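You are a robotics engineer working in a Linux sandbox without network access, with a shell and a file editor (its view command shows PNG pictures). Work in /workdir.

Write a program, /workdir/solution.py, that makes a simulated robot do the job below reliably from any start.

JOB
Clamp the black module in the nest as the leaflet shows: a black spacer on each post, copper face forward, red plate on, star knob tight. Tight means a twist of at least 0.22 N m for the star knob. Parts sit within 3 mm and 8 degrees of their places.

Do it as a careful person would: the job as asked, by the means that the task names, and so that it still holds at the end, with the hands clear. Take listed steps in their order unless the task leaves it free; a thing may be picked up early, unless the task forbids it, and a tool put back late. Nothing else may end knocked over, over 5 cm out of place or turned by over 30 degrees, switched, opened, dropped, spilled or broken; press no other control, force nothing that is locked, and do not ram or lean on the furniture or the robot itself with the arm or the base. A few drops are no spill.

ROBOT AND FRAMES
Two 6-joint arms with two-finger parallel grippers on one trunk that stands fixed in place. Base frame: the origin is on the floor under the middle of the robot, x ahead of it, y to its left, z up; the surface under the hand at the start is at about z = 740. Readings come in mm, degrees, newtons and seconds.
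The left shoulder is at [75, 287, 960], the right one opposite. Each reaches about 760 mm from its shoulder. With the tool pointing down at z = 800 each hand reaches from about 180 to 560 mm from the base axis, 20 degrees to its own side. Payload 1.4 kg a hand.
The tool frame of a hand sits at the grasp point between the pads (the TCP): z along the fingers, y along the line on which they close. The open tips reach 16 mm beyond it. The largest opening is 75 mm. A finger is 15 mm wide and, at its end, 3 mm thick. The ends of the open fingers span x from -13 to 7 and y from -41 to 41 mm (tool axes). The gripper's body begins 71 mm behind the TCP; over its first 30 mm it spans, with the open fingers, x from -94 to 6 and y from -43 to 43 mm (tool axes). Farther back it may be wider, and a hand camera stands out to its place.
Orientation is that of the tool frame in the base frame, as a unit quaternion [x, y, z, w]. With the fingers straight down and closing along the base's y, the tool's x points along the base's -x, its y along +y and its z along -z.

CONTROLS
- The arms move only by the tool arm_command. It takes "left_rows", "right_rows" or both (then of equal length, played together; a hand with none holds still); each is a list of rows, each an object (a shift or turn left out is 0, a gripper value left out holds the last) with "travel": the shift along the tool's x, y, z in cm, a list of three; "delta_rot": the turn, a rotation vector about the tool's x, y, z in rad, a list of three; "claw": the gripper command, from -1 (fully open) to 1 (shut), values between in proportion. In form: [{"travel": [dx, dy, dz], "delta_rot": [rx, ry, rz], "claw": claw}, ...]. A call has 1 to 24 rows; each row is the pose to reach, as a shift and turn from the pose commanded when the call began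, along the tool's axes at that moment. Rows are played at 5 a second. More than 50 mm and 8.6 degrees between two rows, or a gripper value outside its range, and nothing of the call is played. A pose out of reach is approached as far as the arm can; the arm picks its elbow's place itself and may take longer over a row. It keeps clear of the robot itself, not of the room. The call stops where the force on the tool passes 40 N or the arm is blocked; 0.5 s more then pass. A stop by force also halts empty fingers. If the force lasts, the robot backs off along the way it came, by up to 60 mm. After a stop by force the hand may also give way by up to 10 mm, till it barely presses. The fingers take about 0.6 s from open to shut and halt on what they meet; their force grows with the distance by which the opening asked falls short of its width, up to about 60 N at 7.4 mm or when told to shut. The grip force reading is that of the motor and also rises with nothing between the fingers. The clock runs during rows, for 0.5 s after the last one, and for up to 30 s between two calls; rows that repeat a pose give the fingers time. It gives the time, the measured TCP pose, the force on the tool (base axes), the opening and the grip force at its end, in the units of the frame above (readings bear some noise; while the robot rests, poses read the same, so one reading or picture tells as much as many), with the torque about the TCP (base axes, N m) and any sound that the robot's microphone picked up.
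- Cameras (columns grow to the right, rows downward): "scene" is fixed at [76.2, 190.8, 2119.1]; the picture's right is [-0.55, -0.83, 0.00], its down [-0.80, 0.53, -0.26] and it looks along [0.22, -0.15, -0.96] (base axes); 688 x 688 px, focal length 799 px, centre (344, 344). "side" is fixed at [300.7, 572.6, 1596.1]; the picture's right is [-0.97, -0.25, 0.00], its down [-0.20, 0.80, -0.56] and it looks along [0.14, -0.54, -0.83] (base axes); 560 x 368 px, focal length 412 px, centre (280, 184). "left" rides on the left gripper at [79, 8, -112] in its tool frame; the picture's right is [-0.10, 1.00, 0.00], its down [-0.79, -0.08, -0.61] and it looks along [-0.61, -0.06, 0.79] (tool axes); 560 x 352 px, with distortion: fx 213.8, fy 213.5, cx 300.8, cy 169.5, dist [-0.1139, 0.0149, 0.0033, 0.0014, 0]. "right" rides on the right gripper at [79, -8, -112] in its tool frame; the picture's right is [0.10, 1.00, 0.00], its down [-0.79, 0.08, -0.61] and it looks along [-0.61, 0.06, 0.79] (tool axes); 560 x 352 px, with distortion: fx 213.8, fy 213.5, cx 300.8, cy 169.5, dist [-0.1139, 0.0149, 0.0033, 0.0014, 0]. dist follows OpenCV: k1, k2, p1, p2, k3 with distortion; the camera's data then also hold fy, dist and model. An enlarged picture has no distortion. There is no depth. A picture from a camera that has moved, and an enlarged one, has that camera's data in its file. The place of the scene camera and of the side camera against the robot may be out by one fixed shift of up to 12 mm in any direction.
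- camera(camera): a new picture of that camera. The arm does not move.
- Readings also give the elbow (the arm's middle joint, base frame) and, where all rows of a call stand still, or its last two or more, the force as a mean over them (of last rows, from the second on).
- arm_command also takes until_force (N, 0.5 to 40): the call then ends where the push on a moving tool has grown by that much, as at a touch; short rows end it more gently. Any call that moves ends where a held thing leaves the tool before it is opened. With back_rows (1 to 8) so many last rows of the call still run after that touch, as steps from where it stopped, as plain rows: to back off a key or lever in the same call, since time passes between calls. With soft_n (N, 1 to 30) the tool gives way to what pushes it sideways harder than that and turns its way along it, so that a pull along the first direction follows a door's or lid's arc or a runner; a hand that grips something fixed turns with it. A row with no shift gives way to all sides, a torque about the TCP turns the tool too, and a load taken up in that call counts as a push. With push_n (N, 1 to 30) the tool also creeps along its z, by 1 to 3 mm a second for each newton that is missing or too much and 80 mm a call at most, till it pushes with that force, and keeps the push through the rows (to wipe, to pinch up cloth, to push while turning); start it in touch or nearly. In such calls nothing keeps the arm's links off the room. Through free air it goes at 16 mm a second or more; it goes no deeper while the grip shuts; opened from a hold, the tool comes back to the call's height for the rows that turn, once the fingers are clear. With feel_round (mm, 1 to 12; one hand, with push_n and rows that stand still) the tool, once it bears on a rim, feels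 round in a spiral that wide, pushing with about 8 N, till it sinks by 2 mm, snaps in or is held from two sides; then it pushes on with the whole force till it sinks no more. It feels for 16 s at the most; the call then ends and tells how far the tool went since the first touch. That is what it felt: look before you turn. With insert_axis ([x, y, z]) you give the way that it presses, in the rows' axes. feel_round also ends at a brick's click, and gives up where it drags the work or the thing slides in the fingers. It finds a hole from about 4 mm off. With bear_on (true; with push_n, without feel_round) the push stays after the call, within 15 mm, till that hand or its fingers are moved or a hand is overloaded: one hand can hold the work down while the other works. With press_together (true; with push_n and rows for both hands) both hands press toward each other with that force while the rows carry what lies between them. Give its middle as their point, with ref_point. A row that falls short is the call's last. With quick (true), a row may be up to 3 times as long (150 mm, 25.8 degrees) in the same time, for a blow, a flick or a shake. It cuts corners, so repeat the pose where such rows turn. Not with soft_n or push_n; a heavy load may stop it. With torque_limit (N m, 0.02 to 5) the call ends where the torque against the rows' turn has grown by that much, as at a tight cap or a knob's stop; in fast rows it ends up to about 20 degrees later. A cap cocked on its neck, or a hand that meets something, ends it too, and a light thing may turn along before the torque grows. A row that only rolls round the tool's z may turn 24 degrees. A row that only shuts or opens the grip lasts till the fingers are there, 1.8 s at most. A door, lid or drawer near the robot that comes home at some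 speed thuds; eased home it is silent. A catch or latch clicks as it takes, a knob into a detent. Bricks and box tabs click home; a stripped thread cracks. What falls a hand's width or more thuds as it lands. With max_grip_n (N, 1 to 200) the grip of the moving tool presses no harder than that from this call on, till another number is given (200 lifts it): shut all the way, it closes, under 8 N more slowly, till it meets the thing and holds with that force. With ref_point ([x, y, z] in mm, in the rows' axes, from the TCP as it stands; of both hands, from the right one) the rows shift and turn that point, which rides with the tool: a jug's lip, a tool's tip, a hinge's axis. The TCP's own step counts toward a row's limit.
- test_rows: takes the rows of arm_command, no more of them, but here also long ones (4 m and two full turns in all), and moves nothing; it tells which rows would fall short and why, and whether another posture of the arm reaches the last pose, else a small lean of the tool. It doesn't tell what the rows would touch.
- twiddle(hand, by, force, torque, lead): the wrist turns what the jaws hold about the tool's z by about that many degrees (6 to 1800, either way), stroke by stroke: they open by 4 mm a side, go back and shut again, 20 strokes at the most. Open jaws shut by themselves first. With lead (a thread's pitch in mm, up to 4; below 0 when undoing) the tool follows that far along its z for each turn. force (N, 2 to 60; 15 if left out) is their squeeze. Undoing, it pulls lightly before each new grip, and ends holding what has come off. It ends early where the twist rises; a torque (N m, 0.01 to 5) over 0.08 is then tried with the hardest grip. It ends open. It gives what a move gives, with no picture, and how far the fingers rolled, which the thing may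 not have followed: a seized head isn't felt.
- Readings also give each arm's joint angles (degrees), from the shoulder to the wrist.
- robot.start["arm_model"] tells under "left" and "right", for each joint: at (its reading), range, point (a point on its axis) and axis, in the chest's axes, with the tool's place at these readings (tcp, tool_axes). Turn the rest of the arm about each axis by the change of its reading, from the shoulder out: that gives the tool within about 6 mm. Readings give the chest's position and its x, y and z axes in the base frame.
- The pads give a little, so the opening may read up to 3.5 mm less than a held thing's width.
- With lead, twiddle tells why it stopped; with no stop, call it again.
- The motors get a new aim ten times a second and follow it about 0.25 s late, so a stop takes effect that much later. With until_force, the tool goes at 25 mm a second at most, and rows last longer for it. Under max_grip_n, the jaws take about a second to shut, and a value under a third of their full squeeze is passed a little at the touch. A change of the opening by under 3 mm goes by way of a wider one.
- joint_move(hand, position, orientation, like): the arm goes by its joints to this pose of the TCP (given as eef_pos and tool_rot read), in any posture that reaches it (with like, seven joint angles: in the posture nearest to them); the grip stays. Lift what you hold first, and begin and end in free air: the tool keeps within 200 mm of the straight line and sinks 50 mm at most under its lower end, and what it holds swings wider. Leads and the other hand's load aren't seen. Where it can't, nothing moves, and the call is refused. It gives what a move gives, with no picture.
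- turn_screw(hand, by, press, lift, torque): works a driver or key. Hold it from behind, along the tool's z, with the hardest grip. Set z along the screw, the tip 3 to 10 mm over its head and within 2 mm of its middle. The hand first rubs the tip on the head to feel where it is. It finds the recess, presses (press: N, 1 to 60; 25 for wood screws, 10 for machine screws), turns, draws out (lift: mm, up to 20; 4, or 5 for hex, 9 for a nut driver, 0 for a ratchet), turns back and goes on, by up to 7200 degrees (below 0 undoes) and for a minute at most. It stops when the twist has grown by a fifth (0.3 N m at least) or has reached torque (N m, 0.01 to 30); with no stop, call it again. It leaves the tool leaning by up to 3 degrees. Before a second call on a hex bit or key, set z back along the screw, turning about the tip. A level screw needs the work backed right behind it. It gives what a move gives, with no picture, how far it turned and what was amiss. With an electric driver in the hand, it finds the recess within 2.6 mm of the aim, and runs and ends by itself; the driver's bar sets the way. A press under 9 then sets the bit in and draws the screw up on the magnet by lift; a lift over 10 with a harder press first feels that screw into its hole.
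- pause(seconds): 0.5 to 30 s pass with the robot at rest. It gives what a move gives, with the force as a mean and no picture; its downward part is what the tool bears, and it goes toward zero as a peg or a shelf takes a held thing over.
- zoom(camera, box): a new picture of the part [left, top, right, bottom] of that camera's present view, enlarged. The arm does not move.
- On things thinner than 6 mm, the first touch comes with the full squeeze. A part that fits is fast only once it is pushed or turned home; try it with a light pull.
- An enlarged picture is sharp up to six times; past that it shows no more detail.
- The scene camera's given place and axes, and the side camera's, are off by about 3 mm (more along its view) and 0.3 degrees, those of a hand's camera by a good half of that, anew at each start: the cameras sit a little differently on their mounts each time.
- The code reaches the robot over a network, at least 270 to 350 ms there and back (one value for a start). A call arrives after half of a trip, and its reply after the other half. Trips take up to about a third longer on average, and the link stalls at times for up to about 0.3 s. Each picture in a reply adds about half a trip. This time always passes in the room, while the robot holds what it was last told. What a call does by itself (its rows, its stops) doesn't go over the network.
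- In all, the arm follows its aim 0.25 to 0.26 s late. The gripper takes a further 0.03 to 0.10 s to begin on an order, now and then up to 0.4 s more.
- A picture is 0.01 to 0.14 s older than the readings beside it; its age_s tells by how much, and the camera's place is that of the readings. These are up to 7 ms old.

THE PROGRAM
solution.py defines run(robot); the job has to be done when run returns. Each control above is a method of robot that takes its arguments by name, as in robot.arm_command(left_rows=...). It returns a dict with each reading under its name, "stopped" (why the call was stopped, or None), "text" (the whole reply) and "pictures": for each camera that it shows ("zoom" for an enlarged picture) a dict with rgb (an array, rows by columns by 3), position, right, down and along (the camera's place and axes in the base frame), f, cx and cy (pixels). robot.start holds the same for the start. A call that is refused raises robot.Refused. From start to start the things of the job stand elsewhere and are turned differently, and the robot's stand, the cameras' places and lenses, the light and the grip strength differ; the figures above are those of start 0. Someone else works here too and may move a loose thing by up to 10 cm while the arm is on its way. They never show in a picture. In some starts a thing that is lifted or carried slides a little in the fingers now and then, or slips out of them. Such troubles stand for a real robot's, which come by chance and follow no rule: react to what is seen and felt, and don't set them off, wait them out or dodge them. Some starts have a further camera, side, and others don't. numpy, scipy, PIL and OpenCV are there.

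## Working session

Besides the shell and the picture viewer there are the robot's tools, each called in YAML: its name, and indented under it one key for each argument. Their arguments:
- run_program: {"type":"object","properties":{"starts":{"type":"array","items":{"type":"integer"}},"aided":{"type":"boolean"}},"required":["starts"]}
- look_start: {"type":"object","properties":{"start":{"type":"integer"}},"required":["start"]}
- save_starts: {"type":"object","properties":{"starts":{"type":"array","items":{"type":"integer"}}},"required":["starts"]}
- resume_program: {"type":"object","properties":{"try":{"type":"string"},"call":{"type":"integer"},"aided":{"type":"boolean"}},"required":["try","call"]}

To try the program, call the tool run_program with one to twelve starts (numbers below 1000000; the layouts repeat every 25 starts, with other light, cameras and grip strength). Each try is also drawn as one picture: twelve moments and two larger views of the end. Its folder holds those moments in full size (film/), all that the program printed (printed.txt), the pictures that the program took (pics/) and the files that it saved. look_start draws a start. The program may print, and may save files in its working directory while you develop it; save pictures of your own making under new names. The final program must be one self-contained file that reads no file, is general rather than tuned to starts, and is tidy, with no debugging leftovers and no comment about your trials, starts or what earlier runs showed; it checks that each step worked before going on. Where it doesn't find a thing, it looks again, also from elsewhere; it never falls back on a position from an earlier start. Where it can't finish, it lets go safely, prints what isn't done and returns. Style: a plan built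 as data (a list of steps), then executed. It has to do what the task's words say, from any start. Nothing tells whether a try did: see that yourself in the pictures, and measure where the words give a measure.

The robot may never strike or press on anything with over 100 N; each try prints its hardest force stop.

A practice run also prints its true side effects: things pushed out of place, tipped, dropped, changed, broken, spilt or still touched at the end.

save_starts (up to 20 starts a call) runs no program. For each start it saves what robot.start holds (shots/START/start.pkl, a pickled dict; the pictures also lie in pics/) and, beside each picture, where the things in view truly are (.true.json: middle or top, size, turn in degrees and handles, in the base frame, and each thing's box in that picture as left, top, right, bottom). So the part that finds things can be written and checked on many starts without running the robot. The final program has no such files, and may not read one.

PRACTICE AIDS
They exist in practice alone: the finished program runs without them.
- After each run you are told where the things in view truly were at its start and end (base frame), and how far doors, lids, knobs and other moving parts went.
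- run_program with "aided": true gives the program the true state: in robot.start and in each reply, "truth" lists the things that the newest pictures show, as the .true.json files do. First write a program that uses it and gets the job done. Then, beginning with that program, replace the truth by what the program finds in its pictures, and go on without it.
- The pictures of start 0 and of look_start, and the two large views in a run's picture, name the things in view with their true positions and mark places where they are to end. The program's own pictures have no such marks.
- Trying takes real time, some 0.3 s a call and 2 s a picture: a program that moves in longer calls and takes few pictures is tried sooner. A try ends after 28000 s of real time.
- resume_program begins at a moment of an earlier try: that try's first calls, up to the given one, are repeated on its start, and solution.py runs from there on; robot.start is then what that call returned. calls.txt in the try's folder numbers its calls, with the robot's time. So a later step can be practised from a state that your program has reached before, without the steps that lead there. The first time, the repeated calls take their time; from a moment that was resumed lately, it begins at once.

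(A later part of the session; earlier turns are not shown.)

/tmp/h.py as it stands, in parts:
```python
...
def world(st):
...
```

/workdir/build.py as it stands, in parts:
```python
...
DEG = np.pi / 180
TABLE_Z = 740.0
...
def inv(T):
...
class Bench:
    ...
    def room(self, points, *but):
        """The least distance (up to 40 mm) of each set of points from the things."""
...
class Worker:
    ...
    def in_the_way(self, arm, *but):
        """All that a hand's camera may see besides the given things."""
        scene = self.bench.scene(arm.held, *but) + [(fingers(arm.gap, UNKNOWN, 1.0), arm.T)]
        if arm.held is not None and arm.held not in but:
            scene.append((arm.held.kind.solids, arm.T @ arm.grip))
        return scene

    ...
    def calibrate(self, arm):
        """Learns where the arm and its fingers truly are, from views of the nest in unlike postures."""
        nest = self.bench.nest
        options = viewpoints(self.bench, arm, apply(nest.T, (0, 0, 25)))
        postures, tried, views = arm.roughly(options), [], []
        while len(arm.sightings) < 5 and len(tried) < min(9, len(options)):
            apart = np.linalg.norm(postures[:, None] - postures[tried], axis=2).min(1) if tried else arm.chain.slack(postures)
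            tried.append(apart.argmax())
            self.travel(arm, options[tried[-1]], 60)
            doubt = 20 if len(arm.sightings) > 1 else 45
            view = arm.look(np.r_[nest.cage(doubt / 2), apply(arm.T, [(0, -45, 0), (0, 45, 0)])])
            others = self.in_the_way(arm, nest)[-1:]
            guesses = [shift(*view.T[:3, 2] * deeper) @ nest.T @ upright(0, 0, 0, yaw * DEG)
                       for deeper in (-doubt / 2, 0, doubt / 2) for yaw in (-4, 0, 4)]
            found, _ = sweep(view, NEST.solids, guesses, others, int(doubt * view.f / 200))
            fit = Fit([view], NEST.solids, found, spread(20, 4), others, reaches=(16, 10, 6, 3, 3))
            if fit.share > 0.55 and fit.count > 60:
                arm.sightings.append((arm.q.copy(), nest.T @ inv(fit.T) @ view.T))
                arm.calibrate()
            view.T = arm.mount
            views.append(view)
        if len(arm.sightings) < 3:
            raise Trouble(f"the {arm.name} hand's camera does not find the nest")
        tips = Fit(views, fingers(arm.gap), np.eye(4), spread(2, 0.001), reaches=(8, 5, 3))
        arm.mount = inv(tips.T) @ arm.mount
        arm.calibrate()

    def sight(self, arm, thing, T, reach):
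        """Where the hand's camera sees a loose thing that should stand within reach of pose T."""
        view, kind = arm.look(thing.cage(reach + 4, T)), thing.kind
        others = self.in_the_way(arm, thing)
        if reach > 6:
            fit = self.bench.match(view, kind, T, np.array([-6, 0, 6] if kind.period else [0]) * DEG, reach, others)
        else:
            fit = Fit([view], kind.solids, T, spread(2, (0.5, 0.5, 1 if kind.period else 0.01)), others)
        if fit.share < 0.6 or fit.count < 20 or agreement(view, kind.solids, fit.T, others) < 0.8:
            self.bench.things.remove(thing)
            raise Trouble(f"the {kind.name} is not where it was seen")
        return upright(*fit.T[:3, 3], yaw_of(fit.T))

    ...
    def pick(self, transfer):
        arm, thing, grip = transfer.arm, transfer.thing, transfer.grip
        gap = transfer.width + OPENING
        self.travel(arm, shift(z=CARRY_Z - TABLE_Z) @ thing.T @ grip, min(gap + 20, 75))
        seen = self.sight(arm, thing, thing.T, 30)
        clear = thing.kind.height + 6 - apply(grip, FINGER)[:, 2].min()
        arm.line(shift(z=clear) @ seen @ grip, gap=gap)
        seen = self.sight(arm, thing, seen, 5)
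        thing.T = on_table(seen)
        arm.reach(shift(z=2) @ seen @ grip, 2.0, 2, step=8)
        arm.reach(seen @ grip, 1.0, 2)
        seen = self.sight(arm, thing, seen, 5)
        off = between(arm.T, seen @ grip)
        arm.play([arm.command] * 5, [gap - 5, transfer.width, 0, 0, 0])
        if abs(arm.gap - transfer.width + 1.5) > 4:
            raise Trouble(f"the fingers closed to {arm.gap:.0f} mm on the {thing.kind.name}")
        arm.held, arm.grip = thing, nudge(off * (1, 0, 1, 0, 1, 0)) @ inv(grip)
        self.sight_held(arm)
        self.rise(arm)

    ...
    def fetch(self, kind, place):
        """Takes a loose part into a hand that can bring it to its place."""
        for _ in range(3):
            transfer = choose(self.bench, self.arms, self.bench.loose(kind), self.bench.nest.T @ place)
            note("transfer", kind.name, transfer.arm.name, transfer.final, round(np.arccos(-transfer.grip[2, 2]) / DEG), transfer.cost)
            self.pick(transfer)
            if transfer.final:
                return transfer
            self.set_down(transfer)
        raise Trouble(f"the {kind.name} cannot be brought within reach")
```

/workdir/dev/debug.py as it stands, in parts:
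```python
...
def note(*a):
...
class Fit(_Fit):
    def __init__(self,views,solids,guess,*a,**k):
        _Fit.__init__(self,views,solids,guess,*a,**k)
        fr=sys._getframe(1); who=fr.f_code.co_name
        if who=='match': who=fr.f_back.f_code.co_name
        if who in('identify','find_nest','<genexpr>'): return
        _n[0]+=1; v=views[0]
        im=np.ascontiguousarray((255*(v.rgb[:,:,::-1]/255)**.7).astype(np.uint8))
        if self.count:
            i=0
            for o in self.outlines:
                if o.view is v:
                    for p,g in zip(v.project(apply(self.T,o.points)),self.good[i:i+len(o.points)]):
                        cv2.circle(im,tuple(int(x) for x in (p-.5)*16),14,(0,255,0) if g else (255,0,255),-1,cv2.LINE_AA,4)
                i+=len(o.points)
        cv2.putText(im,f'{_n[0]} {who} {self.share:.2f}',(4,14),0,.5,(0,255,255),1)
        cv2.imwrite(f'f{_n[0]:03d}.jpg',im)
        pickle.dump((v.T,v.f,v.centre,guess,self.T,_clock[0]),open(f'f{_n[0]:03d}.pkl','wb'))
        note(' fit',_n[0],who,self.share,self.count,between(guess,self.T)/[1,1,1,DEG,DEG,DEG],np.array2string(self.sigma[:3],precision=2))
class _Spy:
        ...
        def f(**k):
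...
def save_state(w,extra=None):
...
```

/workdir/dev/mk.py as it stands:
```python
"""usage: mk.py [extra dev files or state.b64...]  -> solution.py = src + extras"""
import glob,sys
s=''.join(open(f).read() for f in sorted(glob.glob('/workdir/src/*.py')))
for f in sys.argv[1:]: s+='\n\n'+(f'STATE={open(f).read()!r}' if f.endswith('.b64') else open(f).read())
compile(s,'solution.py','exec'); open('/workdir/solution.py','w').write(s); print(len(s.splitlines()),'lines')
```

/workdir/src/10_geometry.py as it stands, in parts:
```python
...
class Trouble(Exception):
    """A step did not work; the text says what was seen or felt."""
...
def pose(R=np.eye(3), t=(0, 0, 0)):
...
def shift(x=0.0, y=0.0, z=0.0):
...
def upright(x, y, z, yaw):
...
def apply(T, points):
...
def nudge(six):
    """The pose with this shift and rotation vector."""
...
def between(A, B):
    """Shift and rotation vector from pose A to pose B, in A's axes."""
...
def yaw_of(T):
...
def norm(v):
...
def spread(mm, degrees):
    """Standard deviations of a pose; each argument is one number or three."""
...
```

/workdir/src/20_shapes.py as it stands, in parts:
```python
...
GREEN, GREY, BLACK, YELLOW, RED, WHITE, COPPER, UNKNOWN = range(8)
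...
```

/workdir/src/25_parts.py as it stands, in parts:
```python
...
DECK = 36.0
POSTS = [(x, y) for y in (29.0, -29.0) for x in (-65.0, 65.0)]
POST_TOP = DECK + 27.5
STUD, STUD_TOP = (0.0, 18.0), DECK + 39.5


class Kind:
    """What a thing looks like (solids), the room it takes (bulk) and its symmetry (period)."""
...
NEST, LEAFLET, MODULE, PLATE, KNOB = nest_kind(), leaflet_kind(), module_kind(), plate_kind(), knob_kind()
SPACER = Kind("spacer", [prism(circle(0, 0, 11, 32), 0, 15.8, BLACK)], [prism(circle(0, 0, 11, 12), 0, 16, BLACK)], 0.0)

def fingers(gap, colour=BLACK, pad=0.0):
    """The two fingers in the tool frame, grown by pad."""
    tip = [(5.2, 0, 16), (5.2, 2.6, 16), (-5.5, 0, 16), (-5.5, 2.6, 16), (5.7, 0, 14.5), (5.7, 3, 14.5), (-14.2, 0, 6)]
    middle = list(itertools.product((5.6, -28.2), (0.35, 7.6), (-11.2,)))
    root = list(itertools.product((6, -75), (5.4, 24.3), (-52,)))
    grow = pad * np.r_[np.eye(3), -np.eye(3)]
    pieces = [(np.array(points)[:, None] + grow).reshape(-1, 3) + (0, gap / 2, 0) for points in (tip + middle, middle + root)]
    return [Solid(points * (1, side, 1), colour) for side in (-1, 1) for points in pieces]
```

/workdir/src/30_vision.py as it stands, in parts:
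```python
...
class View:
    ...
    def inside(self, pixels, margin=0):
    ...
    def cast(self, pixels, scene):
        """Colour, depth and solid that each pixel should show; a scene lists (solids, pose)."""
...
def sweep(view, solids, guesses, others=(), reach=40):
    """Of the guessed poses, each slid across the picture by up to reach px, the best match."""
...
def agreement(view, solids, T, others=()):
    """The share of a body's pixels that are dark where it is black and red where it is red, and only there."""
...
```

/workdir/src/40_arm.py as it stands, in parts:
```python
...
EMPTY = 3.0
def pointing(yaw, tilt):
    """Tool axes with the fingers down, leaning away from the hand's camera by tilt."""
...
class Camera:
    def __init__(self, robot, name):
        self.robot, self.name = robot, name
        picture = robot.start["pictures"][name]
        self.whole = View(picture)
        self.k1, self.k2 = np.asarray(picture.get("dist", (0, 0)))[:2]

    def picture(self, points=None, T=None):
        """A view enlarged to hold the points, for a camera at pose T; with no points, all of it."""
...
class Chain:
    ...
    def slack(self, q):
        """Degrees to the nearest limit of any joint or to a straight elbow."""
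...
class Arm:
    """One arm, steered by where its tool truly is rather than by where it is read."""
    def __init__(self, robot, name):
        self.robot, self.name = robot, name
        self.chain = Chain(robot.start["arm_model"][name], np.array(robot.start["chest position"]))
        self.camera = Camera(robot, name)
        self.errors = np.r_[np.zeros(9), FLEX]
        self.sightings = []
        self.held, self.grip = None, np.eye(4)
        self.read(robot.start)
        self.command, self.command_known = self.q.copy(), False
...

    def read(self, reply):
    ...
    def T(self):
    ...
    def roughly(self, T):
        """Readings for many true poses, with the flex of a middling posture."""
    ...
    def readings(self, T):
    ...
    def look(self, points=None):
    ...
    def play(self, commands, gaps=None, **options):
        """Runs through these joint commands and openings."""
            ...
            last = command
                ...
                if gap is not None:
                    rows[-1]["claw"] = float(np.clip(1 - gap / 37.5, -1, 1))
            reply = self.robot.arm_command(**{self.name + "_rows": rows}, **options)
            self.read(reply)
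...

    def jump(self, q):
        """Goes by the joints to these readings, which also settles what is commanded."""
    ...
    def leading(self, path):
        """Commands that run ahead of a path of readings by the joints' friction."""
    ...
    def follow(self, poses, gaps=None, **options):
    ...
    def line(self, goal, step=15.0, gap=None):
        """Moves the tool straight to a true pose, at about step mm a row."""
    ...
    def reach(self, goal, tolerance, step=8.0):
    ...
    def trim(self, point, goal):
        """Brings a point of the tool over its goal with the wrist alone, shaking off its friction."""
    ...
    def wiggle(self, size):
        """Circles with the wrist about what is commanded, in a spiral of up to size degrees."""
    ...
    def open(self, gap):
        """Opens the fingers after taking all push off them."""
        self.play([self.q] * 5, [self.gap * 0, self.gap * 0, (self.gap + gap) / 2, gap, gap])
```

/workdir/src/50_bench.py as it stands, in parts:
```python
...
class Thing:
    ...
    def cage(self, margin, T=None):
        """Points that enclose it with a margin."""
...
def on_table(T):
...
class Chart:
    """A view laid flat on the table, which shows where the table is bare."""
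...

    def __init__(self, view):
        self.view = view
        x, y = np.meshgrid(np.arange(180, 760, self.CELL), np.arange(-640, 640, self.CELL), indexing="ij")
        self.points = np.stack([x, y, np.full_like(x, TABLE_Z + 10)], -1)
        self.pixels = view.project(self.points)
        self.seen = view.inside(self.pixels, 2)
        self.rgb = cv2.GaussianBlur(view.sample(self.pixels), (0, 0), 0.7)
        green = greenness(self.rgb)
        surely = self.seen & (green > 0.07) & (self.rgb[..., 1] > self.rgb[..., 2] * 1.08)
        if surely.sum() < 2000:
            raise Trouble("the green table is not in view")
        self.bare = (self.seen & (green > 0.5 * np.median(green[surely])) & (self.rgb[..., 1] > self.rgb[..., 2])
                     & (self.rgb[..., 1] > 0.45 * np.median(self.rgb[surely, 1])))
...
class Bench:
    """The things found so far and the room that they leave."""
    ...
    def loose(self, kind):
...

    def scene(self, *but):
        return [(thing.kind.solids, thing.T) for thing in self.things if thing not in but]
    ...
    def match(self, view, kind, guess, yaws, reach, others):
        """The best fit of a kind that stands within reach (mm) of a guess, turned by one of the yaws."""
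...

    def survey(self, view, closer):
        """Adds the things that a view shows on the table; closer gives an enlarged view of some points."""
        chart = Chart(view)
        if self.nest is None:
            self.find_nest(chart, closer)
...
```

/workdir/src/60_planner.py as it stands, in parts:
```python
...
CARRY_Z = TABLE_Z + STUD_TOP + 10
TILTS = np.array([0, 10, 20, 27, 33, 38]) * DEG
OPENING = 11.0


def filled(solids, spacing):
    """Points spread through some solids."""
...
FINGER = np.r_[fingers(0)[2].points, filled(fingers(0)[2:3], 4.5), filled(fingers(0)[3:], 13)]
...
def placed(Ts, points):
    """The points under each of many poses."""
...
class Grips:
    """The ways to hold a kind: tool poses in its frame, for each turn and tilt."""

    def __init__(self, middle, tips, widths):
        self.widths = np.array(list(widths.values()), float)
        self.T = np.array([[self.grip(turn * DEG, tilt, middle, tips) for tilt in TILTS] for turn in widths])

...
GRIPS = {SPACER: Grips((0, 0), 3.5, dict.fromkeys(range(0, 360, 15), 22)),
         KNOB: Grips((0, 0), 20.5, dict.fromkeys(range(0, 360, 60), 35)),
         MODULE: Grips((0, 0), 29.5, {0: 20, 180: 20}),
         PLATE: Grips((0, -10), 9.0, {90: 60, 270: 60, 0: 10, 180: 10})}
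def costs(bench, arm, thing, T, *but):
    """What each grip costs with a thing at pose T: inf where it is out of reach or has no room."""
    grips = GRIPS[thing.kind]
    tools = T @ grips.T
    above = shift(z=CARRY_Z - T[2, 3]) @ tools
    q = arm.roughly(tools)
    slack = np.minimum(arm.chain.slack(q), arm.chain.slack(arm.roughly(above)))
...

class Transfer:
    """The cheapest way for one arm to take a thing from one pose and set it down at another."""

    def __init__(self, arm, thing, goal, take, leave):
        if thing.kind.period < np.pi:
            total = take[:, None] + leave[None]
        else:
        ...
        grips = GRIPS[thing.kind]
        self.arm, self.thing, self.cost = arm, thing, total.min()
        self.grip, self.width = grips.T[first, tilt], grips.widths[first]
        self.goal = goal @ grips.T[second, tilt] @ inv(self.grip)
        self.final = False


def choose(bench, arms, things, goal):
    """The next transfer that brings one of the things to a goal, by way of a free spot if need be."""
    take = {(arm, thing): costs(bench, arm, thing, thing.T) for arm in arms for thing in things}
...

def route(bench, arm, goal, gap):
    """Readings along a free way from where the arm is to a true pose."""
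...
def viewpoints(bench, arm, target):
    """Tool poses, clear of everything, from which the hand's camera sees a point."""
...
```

```bash
cd /workdir && python3 - <<'EOF'
def sub(path, a, b, n=1):
    s=open(path).read(); assert s.count(a)>=1,(path,a); open(path,'w').write(s.replace(a,b) if n==0 else s.replace(a,b,n))
sub('src/40_arm.py','''        self.play([self.q] * 5, [self.gap * 0, self.gap * 0, (self.gap + gap) / 2, gap, gap])
''','''        self.play([self.q] * 4, [None, (self.gap + gap) / 2, gap, gap])
''')
sub('src/25_parts.py','STUD, STUD_TOP = (0.0, 18.0), DECK + 39.5\n','''STUD, STUD_TOP = (0.0, 18.0), DECK + 39.5
PLATE_TOP = DECK + 22
THREAD_LENGTH, PITCH = 6.7, 1.25
''')
# bench
sub('src/50_bench.py','''    def __init__(self, view):
        self.view = view
''','''    def __init__(self, view, hidden_by=()):
        self.view = view
''')
sub('src/50_bench.py','''        self.seen = view.inside(self.pixels, 2)
''','''        self.seen = view.inside(self.pixels, 2)
        self.seen[self.seen] = np.isinf(view.cast(self.pixels[self.seen], hidden_by)[1])
''')
sub('src/50_bench.py','''        if surely.sum() < 2000:
            raise Trouble("the green table is not in view")
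''','''        if surely.sum() < 2000:
            raise Trouble("the green table is not in view")
''')
sub('src/50_bench.py','''    def scene(self, *but):''','''    def missing(self):
        return [kind for kind, count in NEEDED.items() if sum(thing.kind is kind for thing in self.things) < count]

    def scene(self, *but):''')
sub('src/50_bench.py','''    def survey(self, view, closer):
        """Adds the things that a view shows on the table; closer gives an enlarged view of some points."""
        chart = Chart(view)
''','''    def survey(self, view, closer, hidden_by=()):
        """Adds the things that a view shows on the table; closer gives an enlarged view of some points."""
        chart = Chart(view, hidden_by)
''')
sub('src/25_parts.py','''

def fingers(gap''','''NEEDED = {NEST: 1, SPACER: 4, MODULE: 1, PLATE: 1, KNOB: 1}


def fingers(gap''')
# planner
sub('src/60_planner.py','''    def __init__(self, middle, tips, widths):
        self.widths = np.array(list(widths.values()), float)
''','''    def __init__(self, middle, tips, widths, flats=1):
        self.widths = np.array(list(widths.values()), float)
        self.firm = np.array([turn % flats == 0 for turn in widths])
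''')
sub('src/60_planner.py','KNOB: Grips((0, 0), 20.5, dict.fromkeys(range(0, 360, 60), 35)),','KNOB: Grips((0, 0), 21.5, dict.fromkeys(range(0, 360, 15), 35), flats=60),')
sub('src/60_planner.py','''        if thing.kind.period < np.pi:
            total''','''        grips = GRIPS[thing.kind]
        take = np.where(grips.firm[:, None], take, np.inf)
        if thing.kind.period < np.pi:
            total''')
sub('src/60_planner.py','''        grips = GRIPS[thing.kind]
        self.arm, self.thing, self.cost''','''        self.arm, self.thing, self.cost''')
EOF
cat > src/70_skills.py <<'EOF'


# ---------------------------------------------------------------- skills

HOLD_SIGMA = spread((1, 0.3, 1), (0.4, 0.8, 0.4))
STROKE, TIGHT = 60 * DEG, 0.5


class Worker:
    def __init__(self, robot):
        self.robot, self.bench = robot, Bench()
        self.arms = [Arm(robot, name) for name in ("left", "right")]
        self.cameras = [Camera(robot, name) for name in ("scene", "side") if name in robot.start["pictures"]]
        self.busy = None

    # ---- moving

    def park(self):
        """Draws the working arm back beside its shoulder, out of the other's way and the cameras' view."""
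        arm = self.busy
        if arm is not None:
            turn = np.sign(arm.chain.base[1]) * 65 * DEG
            self.travel(arm, pose(pointing(turn, 0), arm.chain.base + 215 * np.array([np.cos(turn), np.sin(turn), 0])))
        self.busy = None

    def rise(self, arm):
        lowest = apply(arm.T, FINGER)[:, 2].min()
        if arm.held is not None:
            lowest = min(lowest, apply(arm.T @ arm.grip, arm.held.kind.corners)[:, 2].min())
        if lowest < CARRY_Z - 3:
            arm.line(shift(z=CARRY_Z - lowest) @ arm.T, 18)

    def travel(self, arm, goal, gap=None):
        if self.busy is not arm:
            self.park()
        self.busy = arm
        if not arm.command_known:
            arm.jump(arm.readings(shift(z=8) @ arm.T))
        arm.play(arm.leading(route(self.bench, arm, goal, arm.gap if gap is None else gap)), gap)

    # ---- looking

    def in_the_way(self, arm, *but):
        """All that a hand's camera may see besides the given things."""
        scene = [(fingers(arm.gap, UNKNOWN, 1.0), arm.T)] + self.bench.scene(arm.held, *but)
        if arm.held is not None and arm.held not in but:
            scene.append((arm.held.kind.solids, arm.T @ arm.grip))
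        return scene

    def survey_from(self, arm):
        self.bench.survey(arm.look(), arm.look, [(fingers(arm.gap, UNKNOWN, 6.0), arm.T)])

    def survey_room(self, camera):
        self.park()
        self.bench.survey(camera.picture(), camera.picture)

    def overlook(self, arm, target, rank=0):
        """Brings a hand's camera to one of the places from which it looks down on a point."""
        options = viewpoints(self.bench, arm, target)
        if not len(options):
            raise Trouble("no place to look from")
        eyes = (options @ arm.mount)[:, :3, 3] - target
        order = np.argsort(np.hypot(*eyes[:, :2].T) - eyes[:, 2] + 40 * np.abs(arm.roughly(options)[:, 5]))
        self.travel(arm, options[order[rank * len(order) // 3]], 60)

    def search(self):
        """Looks for the parts that are not accounted for, from one place after another."""
        def hand_survey(arm, x):
            self.overlook(arm, apply(self.bench.nest.T, (x, -50, 0)))
            self.survey_from(arm)

        left, right = self.arms
        looks = [(self.survey_room, self.cameras[0])]
        looks += [(hand_survey, arm, x) for arm, x in ((left, -280), (left, -90), (right, 90), (right, 280))]
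        if self.busy is not None:
            looks.insert(0, (self.survey_from, self.busy))
        for look, *arguments in looks:
            if self.bench.missing():
                try:
                    look(*arguments)
                except Trouble as trouble:
                    print(f"While searching: {trouble}")

    def calibrate(self, arm):
        """Learns where the arm and its fingers truly are, from views of the nest in unlike postures."""
        nest = self.bench.nest
        options = viewpoints(self.bench, arm, apply(nest.T, (0, 0, 25)))
        postures, tried, views = arm.roughly(options), [], []
        while len(arm.sightings) < 5 and len(tried) < min(9, len(options)):
            apart = np.linalg.norm(postures[:, None] - postures[tried], axis=2).min(1) if tried else arm.chain.slack(postures)
            tried.append(apart.argmax())
            self.travel(arm, options[tried[-1]], 60)
            doubt = 20 if len(arm.sightings) > 1 else 45
            view = arm.look(np.r_[nest.cage(doubt / 2), apply(arm.T, [(0, -45, 0), (0, 45, 0)])])
            others = self.in_the_way(arm)[:1]
            guesses = [shift(*view.T[:3, 2] * deeper) @ nest.T @ upright(0, 0, 0, yaw * DEG)
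                       for deeper in (-doubt / 2, 0, doubt / 2) for yaw in (-4, 0, 4)]
            found, _ = sweep(view, NEST.solids, guesses, others, int(doubt * view.f / 200))
            fit = Fit([view], NEST.solids, found, spread(20, 4), others, reaches=(16, 10, 6, 3, 3))
            if fit.share > 0.55 and fit.count > 60:
                arm.sightings.append((arm.q.copy(), nest.T @ inv(fit.T) @ view.T))
                arm.calibrate()
            view.T = arm.mount
            views.append(view)
        if len(arm.sightings) < 3:
            raise Trouble(f"the {arm.name} hand's camera does not find the nest")
        if views:
            arm.mount = inv(Fit(views, fingers(arm.gap), np.eye(4), spread(2, 0.001), reaches=(8, 5, 3)).T) @ arm.mount
            arm.calibrate()

    def sight(self, arm, thing, T, reach):
        """Where the hand's camera sees a loose thing that should stand within reach of pose T."""
        view, kind = arm.look(thing.cage(reach + 4, T)), thing.kind
        others = self.in_the_way(arm, thing)
        if reach > 6:
            fits = [self.bench.match(view, kind, T, flip + np.array([-6, 0, 6] if kind.period else [0]) * DEG, reach, others)
                    for flip in ((0, np.pi) if kind.period > np.pi else (0,))]
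        else:
            fits = [Fit([view], kind.solids, T, spread(2, (0.5, 0.5, 1 if kind.period else 0.01)), others)]
        scored = [(fit, agreement(view, kind.solids, fit.T, others)) for fit in fits]
        note("sight", [(round(f.share, 2), f.count, round(a, 2)) for f, a in scored])
        fit, agrees = max(scored, key=lambda pair: pair[0].share * pair[1] ** 4)
        if fit.share < 0.6 or fit.count < 20 or agrees < 0.8:
            self.bench.things.remove(thing)
            raise Trouble(f"the {kind.name} is not where it was seen")
        return upright(*fit.T[:3, 3], yaw_of(fit.T))

    def sight_nest(self, arm, T, doubt, view=None):
        """Refines the nest's pose as the hand's camera sees it, by its own edges and the parts on its posts."""
        nest = self.bench.nest
        view = view or arm.look(nest.cage(0, T))
        on_posts = [thing for thing in self.bench.things if thing.fixed and thing.kind in (SPACER, PLATE)]
        solids = NEST.solids + [solid.moved(inv(nest.T) @ thing.T) for thing in on_posts for solid in thing.kind.solids]
        others = [(part, T @ inv(nest.T) @ at) for part, at in self.bench.scene(arm.held, nest, *on_posts)]
        others += self.in_the_way(arm, *[thing for thing in self.bench.things if thing is not arm.held])
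        fit = Fit([view], solids, T, spread(doubt, 0.4), others, reaches=(8, 5, 3, 2) if doubt < 2 else (14, 8, 5, 3, 2))
        return fit.T if fit.share > 0.5 else T

    def sight_held(self, arm):
        """Measures how the part sits in the fingers, in which it may have slid or swung."""
        thing, guess = arm.held, arm.T @ arm.grip
        view, solids, others = arm.look(thing.cage(6, guess)), thing.kind.solids, self.in_the_way(arm, thing)
        fit = Fit([view], solids, guess, HOLD_SIGMA, others, axes=arm.T)
        if fit.share < 0.7:
            slides = [arm.T @ nudge([0, 0, out, 0, swing * DEG, 0]) @ arm.grip for out in (0, 6) for swing in range(-24, 25, 6)]
            found, _ = sweep(view, solids, slides, others, int(view.f / 16))
            wide = Fit([view], solids, guess, HOLD_SIGMA * (6, 2, 6, 2, 12, 2), others, (16, 10, 6, 3, 3), arm.T, found)
            fit = max(fit, wide, key=lambda fit: fit.count * fit.share)
        if fit.share < 0.4:
            raise Trouble(f"the {thing.kind.name} does not sit well in the fingers")
        arm.grip = inv(arm.T) @ fit.T

    def confirm(self, arm, thing):
        """Checks that a part stands at its place in the nest, from a second and third side if need be."""
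        nest, kind = self.bench.nest, thing.kind
        for rank in range(3):
            if rank:
                self.overlook(arm, thing.T[:3, 3], rank - 1)
            view = arm.look(np.r_[nest.cage(0), thing.cage(0)])
            moved = self.sight_nest(arm, nest.T, 3, view) @ inv(nest.T)
            others = self.in_the_way(arm)[:1] + [(solids, moved @ T) for solids, T in self.bench.scene(thing)]
            fits = [Fit([view], kind.solids, moved @ thing.T @ upright(0, 0, 0, yaw * DEG), spread(1.5, (1, 1, 3)), others)
                    for yaw in (range(0, 60, 10) if kind is KNOB else [0])]
            fit = max(fits, key=lambda fit: fit.count * fit.share)
            off = fit.T[:3, 3] - (moved @ thing.T)[:3, 3]
            note("confirm", off, fit.share, fit.count, agreement(view, kind.solids, fit.T, others))
            if fit.share > 0.55 and norm(off) < 2.5 and agreement(view, kind.solids, fit.T, others) > 0.75:
                return
        raise Trouble(f"the {kind.name} is not seen at its place")

    # ---- handling

    def pick(self, transfer):
        """Grips a part and lifts it; False if it turned out to stand otherwise, so that the grip must be chosen anew."""
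        arm, thing, grip = transfer.arm, transfer.thing, transfer.grip
        gap = transfer.width + OPENING
        self.travel(arm, shift(z=CARRY_Z - TABLE_Z) @ thing.T @ grip, min(gap + 20, 75))
        seen = self.sight(arm, thing, thing.T, 30)
        change, thing.T = between(thing.T, on_table(seen)), on_table(seen)
        if norm(change[:2]) > 8 or abs(change[5]) > 12 * DEG:
            return False
        arm.line(shift(z=thing.kind.height + 6 - apply(grip, FINGER)[:, 2].min()) @ seen @ grip, gap=gap)
        seen = self.sight(arm, thing, seen, 5)
        arm.line(shift(z=2) @ seen @ grip, 8)
        arm.reach(seen @ grip, 1.0)
        seen = self.sight(arm, thing, seen, 5)
        arm.reach(seen @ grip, 2.5)
        off = between(arm.T, seen @ grip)
        arm.play([arm.command] * 5, [gap - 5, transfer.width, 0, 0, 0])
        note("shut", off / [1, 1, 1, DEG, DEG, DEG], arm.gap)
        if abs(arm.gap - transfer.width + 1) > 4.5:
            raise Trouble(f"the fingers closed to {arm.gap:.0f} mm on the {thing.kind.name}")
        arm.held, arm.grip = thing, nudge(off * (1, 0, 1, 0, 1, 0)) @ inv(grip)
        self.rise(arm)
        return True

    def let_go(self, arm):
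        arm.held = None
        arm.open(min(arm.gap + OPENING + 1.5, 75))
        self.rise(arm)

    def set_down(self, arm, goal):
        self.travel(arm, shift(z=CARRY_Z - TABLE_Z) @ goal @ inv(arm.grip))
        self.sight_held(arm)
        arm.line(shift(z=8) @ goal @ inv(arm.grip))
        arm.line(shift(z=-5) @ goal @ inv(arm.grip), 4)
        arm.held.T = on_table(arm.T @ arm.grip)
        self.let_go(arm)

    def fetch(self, kind, goal):
        """Takes a loose part into a hand that can bring it to its goal."""
        for _ in range(6):
            if not self.bench.loose(kind):
                raise Trouble(f"no {kind.name} is to be seen")
            transfer = choose(self.bench, self.arms, self.bench.loose(kind), goal)
            note("transfer", kind.name, transfer.arm.name, transfer.final, round(np.arccos(-transfer.grip[2, 2]) / DEG), transfer.cost)
            if self.pick(transfer):
                if transfer.final:
                    return transfer
                self.set_down(transfer.arm, transfer.goal)
        raise Trouble(f"the {kind.name} cannot be brought within reach")

    def insert(self, arm, place, entry):
        """Lowers the held part onto its place in the nest, which it first meets at the entry height above it."""
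        nest = self.bench.nest.T

        def tool(height):
            return nest @ shift(z=height) @ place @ inv(arm.grip)

        def error():
            return (inv(nest) @ arm.T @ arm.grip - place)[:3, 3]

        def lower():
            wiggles = [1.3, 0.9]
            while error()[2] > 1.5:
                before = error()[2]
                arm.line(tool(max(before - 10, -3)), 3.5)
                note("down", error(), arm.force)
                if error()[2] > before - 2:
                    if error()[2] < 3 or not wiggles:
                        return
                    arm.wiggle(wiggles.pop())
                    note("wiggled", error(), arm.force)

        self.travel(arm, tool(max(CARRY_Z - (nest @ place)[2, 3], entry + 14)))
        for _ in range(3):
            self.sight_held(arm)
            nest = self.sight_nest(arm, nest, 4)
            arm.reach(tool(entry + 6), 1.5)
            nest = self.sight_nest(arm, nest, 1.5)
            note("above", error())
            arm.trim(arm.grip[:3, 3], tool(entry + 6))
            note("trimmed", error())
            lower()
            self.sight_held(arm)
            note("seen", error(), arm.force)
            if error()[2] < 3.5 and norm(error()[:2]) < 4:
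                return
            arm.line(shift(z=entry + 14 - error()[2]) @ arm.T, 8)
        raise Trouble(f"the {arm.held.kind.name} does not go down onto its place")

    def recover(self):
        """Brings the working hand up empty, with what it held set down where it came from."""
        arm = self.busy
        if arm is None:
            return
        if arm.held is not None and arm.gap < EMPTY:
            self.bench.things.remove(arm.held)
            arm.held = None
        if arm.held is not None:
            self.rise(arm)
            self.set_down(arm, arm.held.T)
        elif arm.gap > EMPTY:
            self.let_go(arm)
        else:
            self.rise(arm)
            arm.open(60)

    # ---- the steps of the job

    def prepare(self):
        """Parks both arms, finds the nest and the parts, and calibrates the arms."""
        for arm in self.arms:
            self.busy = arm
            self.park()
        for camera in self.cameras:
            if self.bench.nest is None:
                self.survey_room(camera)
        if self.bench.nest is None:
            raise Trouble("the nest is not to be seen")
        for arm in self.arms:
            self.calibrate(arm)

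    def put(self, kind, place, entry):
        if self.bench.missing():
            self.search()
        transfer = self.fetch(kind, self.bench.nest.T @ place)
        arm, thing = transfer.arm, transfer.thing
        self.insert(arm, inv(self.bench.nest.T) @ transfer.goal, entry)
        thing.T, thing.fixed = transfer.goal, True
        self.let_go(arm)
        try:
            self.confirm(arm, thing)
        except Trouble:
            self.bench.things.remove(thing)
            raise

    def tighten(self):
        """Runs the knob down its stud, stroke by stroke, until the twist has risen to TIGHT."""
        knob = next(thing for thing in self.bench.things if thing.kind is KNOB)
        seat = self.bench.nest.T @ shift(*STUD, PLATE_TOP)
        options = {arm: stroke_costs(self.bench, arm, knob, seat) for arm in self.arms}
        arm = min(options, key=lambda arm: options[arm].min())
        grip = GRIPS[KNOB].T[np.unravel_index(options[arm].argmin(), options[arm].shape)]
        height, gap = knob.T[2, 3] - seat[2, 3], 2 * KNOB.radius + OPENING

        def tool(turn, lift=0.0):
            return seat @ upright(0, 0, height + lift, -turn) @ grip

        def turned():
            return -yaw_of(inv(seat) @ arm.T @ inv(grip))

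        def twist():
            return (arm.moment + np.cross(arm.T[:3, 3] - seat[:3, 3], arm.force) / 1000)[2]

        def arc(first, last, lift=0.0):
            return [tool(turn, lift) for turn in np.linspace(first, last, 2 + int(abs(last - first) / (7.6 * DEG)))[1:]]

        self.travel(arm, tool(0, 30), gap)
        seat = self.sight_nest(arm, self.bench.nest.T, 3) @ shift(*STUD, PLATE_TOP)
        arm.line(tool(0, 2), 6)
        arm.reach(tool(0), 1.5)
        arm.play([arm.command] * 3, [30, 0, 0])
        twists = []
        for stroke in range(70):
            if abs(arm.gap - 37) > 6:
                raise Trouble(f"the fingers closed to {arm.gap:.0f} mm on the knob")
            snug = len(twists) > 3 and twists[-1] > np.median(twists) + 0.1
            marks = np.linspace(0, STROKE, 6 if snug else 2)
            for first, last in zip(marks, marks[1:]):
                try:
                    arm.follow(arc(first, last, -4 if stroke % 12 < 2 else 0), torque_limit=GUARD)
                except Trouble:
                    arm.follow([tool(turned() + 3 * DEG)] * 2)
                    break
                note("twist", stroke, last / DEG, turned() / DEG, float(twist()), arm.gap, (inv(seat) @ arm.T @ inv(grip))[:3, 3] - (0, 0, height))
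                if twist() > TIGHT:
                    break
            twists.append(twist())
            height = max(height - PITCH * turned() / (2 * np.pi), 0)
            knob.T = seat @ shift(z=height)
            if twists[-1] > TIGHT:
                break
            back = arm.leading([arm.readings(T) for T in arc(turned(), 0)])
            arm.play([arm.q] * 4 + back + back[-1:] * 3, [None, gap, gap, gap] + [gap] * len(back) + [30, 0, 0])
        else:
            raise Trouble("the knob does not become tight")
        self.let_go(arm)
        knob.T = self.bench.nest.T @ shift(*STUD, PLATE_TOP)
        self.confirm(arm, knob)

    def finish(self):
        """Checks the plate once more and takes the hands clear."""
        self.confirm(self.busy or self.arms[0], next(thing for thing in self.bench.things if thing.kind is PLATE))
        self.park()
EOF
cat > src/80_plan.py <<'EOF'


# ---------------------------------------------------------------- the plan

Step = namedtuple("Step", "text skill arguments")
ATTEMPTS = 6


def build_plan():
    def put(text, kind, x, y, z, met_at):
        return Step(text, Worker.put, (kind, shift(x, y, z), met_at - z))

    return [Step("find the nest and calibrate the arms", Worker.prepare, ()),
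            *[put(f"put a spacer on post {n}", SPACER, x, y, DECK, POST_TOP) for n, (x, y) in enumerate(POSTS, 1)],
            put("put the module in its pocket, copper face forward", MODULE, *POCKET, DECK),
            put("put the red plate on", PLATE, 0, 0, DECK + SPACER.height, STUD_TOP),
            put("set the star knob on the stud", KNOB, *STUD, PLATE_TOP + THREAD_LENGTH, STUD_TOP),
            Step("tighten the star knob", Worker.tighten, ()),
            Step("check the plate and take the hands clear", Worker.finish, ())]


def succeeds(robot, what, action, *arguments):
    try:
        action(*arguments)
    except (Trouble, robot.Refused) as trouble:
        print(f"Trouble ({what}): {trouble}")
        note("TROUBLE", what, trouble)
        return False
    return True


def run(robot):
    worker, plan = Worker(robot), build_plan()
    for done, step in enumerate(plan):
        for _ in range(ATTEMPTS):
            note_step(worker, done)
            if succeeds(robot, step.text, step.skill, worker, *step.arguments):
                break
            for _ in range(3):
                if succeeds(robot, "free the hand", worker.recover):
                    break
        else:
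            succeeds(robot, "take the hands clear", worker.park)
            print("Not done: " + "; ".join(step.text for step in plan[done:]))
            return
    print("The module is clamped and the knob is tight.")
EOF
python3 - <<'EOF'
def sub(path, a, b, n=1):
    s=open(path).read(); assert s.count(a)>=1,(path,a); open(path,'w').write(s.replace(a,b) if n==0 else s.replace(a,b,n))
sub('src/25_parts.py','PLATE_TOP = DECK + 22\n','POCKET = (0.0, -18.0, 10.0)\nPLATE_TOP = DECK + 22\n')
sub('src/70_skills.py','STROKE, TIGHT = 60 * DEG, 0.5\n','TIGHT, GUARD = 0.5, 0.9\n')
sub('src/60_planner.py','OPENING = 11.0\n','OPENING = 11.0\nSTROKE = 60 * DEG\n')
sub('src/60_planner.py','''class Transfer:''','''def stroke_costs(bench, arm, knob, T):
    """What each grip on the knob costs at the worst point of a clockwise stroke that begins with it."""
    cost = costs(bench, arm, knob, T)
    return np.max([np.roll(cost, k, 0) for k in range(1 + round(len(cost) * STROKE / (2 * np.pi)))], axis=0)


class Transfer:''')
sub('dev/debug.py',''',np.array2string(self.sigma[:3],precision=2))''',''')''')
sub('dev/debug.py','''        if who in('identify','find_nest','<genexpr>'): return
''','''        if who=='<listcomp>': who=fr.f_back.f_code.co_name
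        if who=='<listcomp>': who=fr.f_back.f_back.f_code.co_name
        if who in('identify','find_nest','<genexpr>') or who=='confirm' and solids is KNOB.solids and self.share<.5: return
''')
s=open('dev/debug.py').read()
s+='''
def note_step(w,i):
    note('STEP',i,build_plan()[i].text); save_state(w,i)
_run=run
def run(robot):
    global TIGHT,GUARD
    PROBE(robot)
    _run(_Spy(robot))
def PROBE(robot): pass
'''
open('dev/debug.py','w').write(s)
open('dev/p4.py','w').write('''def PROBE(robot):
    global TIGHT,GUARD
    TIGHT=[.5,.8,1.2][int(abs(robot.start['left_eef_pos'][0]*10))%3]; GUARD=TIGHT+.4; note('TIGHT',TIGHT)
''')
EOF
python3 --version; python3 -m pyflakes --version; python3 dev/mk.py dev/debug.py dev/p4.py; sed -n 1,200p /tmp/h.py >/dev/null; cd /workdir && python3 /tmp/h.py
```

```text
Python 3.13.15
1468 lines
0 [553.  27.] 38.0 spL27/19 spR33/21 spL20/17 spL27/20 mo:FAIL pl>R10/23 plL27/14 knL33/15 [15, 13]
1 [465.  27.] 3.7 spL10/16 spR20/18 spL10/16 spR10/17 moL10/29 plR20/13 knL20/11 [29, 19]
2 [464. -73.] 2.7 spL20/17 spR20/17 spL10/16 spL33/22 moR10/21 plR0/11 knR10/10 [16, 40]
3 [457. -70.] 3.4 spR20/17 spR10/16 spL10/16 spR27/19 moR0/21 plR0/13 knR10/10 [17, 40]
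4 [ 507. -126.] 2.7 spR20/17 spR20/17 spR20/18 spR27/19 moR0/25 plR10/12 knR10/11 [7, 36]
5 [544. -65.] 4.8 spL33/21 spR20/18 spL20/18 spR10/16 mo>L20/38 moR27/26 plR20/12 knR27/13 [9, 17]
6 [ 554. -121.] 4.0 spR27/20 spR20/17 spR27/19 sp>L20/27 spR10/16 moR20/25 plR0/17 knR27/13 [5, 19]
7 [454. -73.] 55.5 spR20/17 spR10/16 spL10/16 spR10/16 mo>L0/30 moR10/20 pl:FAIL knR10/9 [17, 42]
8 [508. -79.] 4.0 spR27/19 spR10/17 spL20/17 spL38/23 moR0/30 plR10/11 knR20/11 [12, 24]
9 [501.  35.] 3.1 spL20/17 spL27/20 spL10/16 spL20/17 moL20/24 pl>R20/27 plL20/14 knL27/13 [18, 16]
10 [452.  36.] 2.5 spL10/16 spL20/17 spL0/15 spL10/16 moL0/25 plR20/13 knR27/16 [37, 19]
11 [508.  24.] 5.3 spL20/17 spR20/18 spL10/16 spL20/18 mo>L0/36 moR27/25 plR27/17 knL27/13 [18, 16]
12 [499. -72.] 2.2 spR27/19 spR10/18 spL20/17 spL33/21 moR33/27 plR10/14 knR20/11 [14, 26]
13 [456.  27.] 4.0 spL10/16 spR20/18 spL0/16 spL38/26 moR20/22 pl>R10/21 plL10/11 knR20/12 [32, 19]
14 [554.  75.] 6.7 spL20/19 spL33/21 spL10/16 spL20/19 mo>R0/40 moL27/27 pl>R0/22 plL20/12 knL27/13 [17, 8]
python3.13: No module named pyflakes
```

```bash
cd /workdir && python3 - <<'EOF'
def sub(path, a, b, n=1):
    s=open(path).read(); assert s.count(a)>=1,(path,a); open(path,'w').write(s.replace(a,b) if n==0 else s.replace(a,b,n))
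sub('src/70_skills.py','''        if lowest < CARRY_Z - 3:
            arm.line(shift(z=CARRY_Z - lowest) @ arm.T, 18)
''','''        tops = [thing.T[2, 3] + thing.kind.height for thing in self.bench.things if thing.kind is KNOB and thing.fixed]
        clear = max([CARRY_Z] + [top + 12 for top in tops])
        if lowest < clear - 3:
            arm.line(shift(z=clear - lowest) @ arm.T, 18)
''')
EOF
cat > /tmp/h0.py <<'EOF'
import sys; sys.path.insert(0,'/tmp')
from h import *
for st,kind,goal in((0,MODULE,shift(*POCKET)),(7,PLATE,shift(0,0,52))):
    b,A=world(st); N=b.nest.T
    print([(t.kind.name,t.T[:2,3].round(),round(yaw_of(t.T)/DEG)) for t in b.things])
    t=b.loose(kind)[0]
    for a in A: print(a.name,costs(b,a,t,t.T).min(1),costs(b,a,t,N@goal).min(1))
EOF
python3 /tmp/h0.py
```

```text
[('nest', array([553.,  27.]), -90), ('leaflet', array([649.,  44.]), -87), ('module', array([ 440., -179.]), -173), ('plate', array([ 491., -267.]), 170), ('spacer', array([478., 379.]), 25), ('spacer', array([421., 319.]), 32), ('spacer', array([454.,  30.]), 23), ('spacer', array([446., 175.]), -136), ('knob', array([ 445., -105.]), -23)]
left [inf inf] [18.23   inf]
right [ inf 4.64] [inf inf]
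[('nest', array([454., -73.]), -90), ('leaflet', array([ 537., -114.]), -93), ('module', array([441., 135.]), 172), ('plate', array([ 586., -265.]), -155), ('spacer', array([302., -78.]), 77), ('spacer', array([440.,  70.]), 179), ('spacer', array([293., 125.]), 25), ('spacer', array([344.,  19.]), -120), ('knob', array([262.,  49.]), 34)]
left [inf inf inf inf] [7.33  inf 8.56  inf]
right [inf inf inf inf] [4.88  inf  inf 6.6 ]
```

```bash
cd /workdir && python3 - <<'EOF'
s=open('src/60_planner.py').read()
a=s.index('def choose('); b=s.index('def route(')
s=s[:a]+'''def free_poses(bench, thing):
    """Poses on the table, spread before the robot, where a thing can be set down for a new grip."""
    yaws = np.arange(0, 360, 20) * DEG if thing.kind.period > np.pi else [0]
    body, spots, poses = filled(thing.kind.bulk, 12), [], []
    for x, y, _ in sorted(bench.spots, key=lambda spot: np.hypot(spot[0] - 340, 0.6 * (spot[1] - 0.3 * thing.T[1, 3]))):
        if len(spots) < 14 and all(np.hypot(x - u, y - v) > 40 for u, v in spots):
            Ts = np.array([upright(x, y, TABLE_Z, yaw) for yaw in yaws])
            Ts = Ts[bench.room(placed(Ts, body), thing) > 18]
            spots += [(x, y)] * bool(len(Ts))
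            poses += list(Ts)
    return poses


def choose(bench, arms, things, goal):
    """The next transfer that brings one of the things to a goal, by way of one or two free poses if need be."""
    def cheapest(transfers):
        return min(transfers, key=lambda transfer: transfer.cost)

    take = {(arm, thing): costs(bench, arm, thing, thing.T) for arm in arms for thing in things}
    leave = {arm: costs(bench, arm, things[0], goal) for arm in arms}
    best = cheapest(Transfer(arm, thing, goal, cost, leave[arm], final=True) for (arm, thing), cost in take.items())
    if best.cost < 30:
        return best
    thing = min(take, key=lambda key: take[key].min())[1]
    relays = [(T, {arm: costs(bench, arm, thing, T) for arm in arms}) for T in free_poses(bench, thing)]
    for _ in range(2 if relays else 0):
        onward = [RELAY_COST + min(Transfer(arm, thing, goal, there[arm], leave[arm]).cost for arm in arms) for _, there in relays]
        best = cheapest([best] + [Transfer(arm, thing, T, take[arm, thing], there[arm] + rest)
                                  for (T, there), rest in zip(relays, onward) for arm in arms])
        leave = {arm: np.min([there[arm] + rest for (_, there), rest in zip(relays, onward)], axis=0) for arm in arms}
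    if not np.isfinite(best.cost):
        raise Trouble(f"no grip brings the {thing.kind.name} to its place")
    return best


'''+s[b:]
s=s.replace('def __init__(self, arm, thing, goal, take, leave):','def __init__(self, arm, thing, goal, take, leave, final=False):').replace('        self.final = False\n','').replace('self.arm, self.thing, self.cost = arm, thing, total.min()','self.arm, self.thing, self.cost, self.final = arm, thing, total.min(), final')
s=s.replace('STROKE = 60 * DEG\n','STROKE = 60 * DEG\nRELAY_COST = 6.0\n')
open('src/60_planner.py','w').write(s)
EOF
python3 /tmp/h.py
```

```text
0 [553.  27.] 9.8 spL27/19 spR33/21 spL20/17 spL27/20 mo>R0/47 moL33/30 pl>R10/30 plL27/15 knL33/15 [15, 13]
1 [465.  27.] 3.7 spL10/16 spR20/18 spL10/16 spR10/17 moL10/29 plR20/13 knL20/11 [29, 19]
2 [464. -73.] 2.7 spL20/17 spR20/17 spL10/16 spL33/22 moR10/21 plR0/11 knR10/10 [16, 40]
3 [457. -70.] 3.2 spR20/17 spR10/16 spL10/16 spR27/19 moR0/21 plR0/13 knR10/10 [17, 40]
4 [ 507. -126.] 2.9 spR20/17 spR20/17 spR20/18 spR27/19 moR0/25 plR10/12 knR10/11 [7, 36]
5 [544. -65.] 6.3 spL33/21 spR20/18 spL20/18 spR10/16 mo>L20/44 moR27/26 plR20/12 knR27/13 [9, 17]
6 [ 554. -121.] 5.8 spR27/20 spR20/17 spR27/19 sp>L20/33 spR10/16 moR20/25 plR0/17 knR27/13 [5, 19]
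7 [454. -73.] 12.7 spR20/17 spR10/16 spL10/16 spR10/16 mo>L10/37 moR0/21 pl:FAIL knR10/9 [17, 42]
8 [508. -79.] 5.6 spR27/19 spR10/17 spL20/17 spL38/23 moR0/30 plR10/11 knR20/11 [12, 24]
9 [501.  35.] 5.0 spL20/17 spL27/20 spL10/16 spL20/17 moL20/24 pl>R20/33 plL20/14 knL27/13 [18, 16]
10 [452.  36.] 2.0 spL10/16 spL20/17 spL0/15 spL10/16 moL0/25 plR20/13 knR27/16 [37, 19]
11 [508.  24.] 6.7 spL20/17 spR20/18 spL10/16 spL20/18 mo>L0/42 moR27/25 plR27/17 knL27/13 [18, 16]
12 [499. -72.] 2.0 spR27/19 spR10/18 spL20/17 spL33/21 moR33/27 plR10/14 knR20/11 [14, 26]
13 [456.  27.] 5.6 spL10/16 spR20/18 spL0/16 spL38/26 moR20/22 pl>R10/29 plL20/13 knR20/12 [32, 19]
14 [554.  75.] 9.2 spL20/19 spL33/21 spL10/16 spL20/19 mo>R0/46 moL27/27 pl>R0/28 plL20/13 knL27/13 [17, 8]
```

```bash
cd /workdir && python3 - <<'EOF'
def sub(path, a, b, n=1):
    s=open(path).read(); assert s.count(a)>=1,(path,a); open(path,'w').write(s.replace(a,b) if n==0 else s.replace(a,b,n))
sub('src/40_arm.py','''        self.held, self.grip = None, np.eye(4)
''','''        self.held, self.grip, self.shut = None, np.eye(4), False
''')
sub('src/40_arm.py','''                    rows[-1]["claw"] = float(np.clip(1 - gap / 37.5, -1, 1))
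''','''                    rows[-1]["claw"], self.shut = float(np.clip(1 - gap / 37.5, -1, 1)), gap == 0
''')
sub('src/70_skills.py','''        elif arm.gap > EMPTY:
            self.let_go(arm)
        else:
            self.rise(arm)
            arm.open(60)
''','''        elif arm.shut and arm.gap > EMPTY:
            self.let_go(arm)
        else:
            self.rise(arm)
            arm.open(60)
''')
EOF
python3 dev/mk.py dev/debug.py dev/p4.py
```

```text
1473 lines
```

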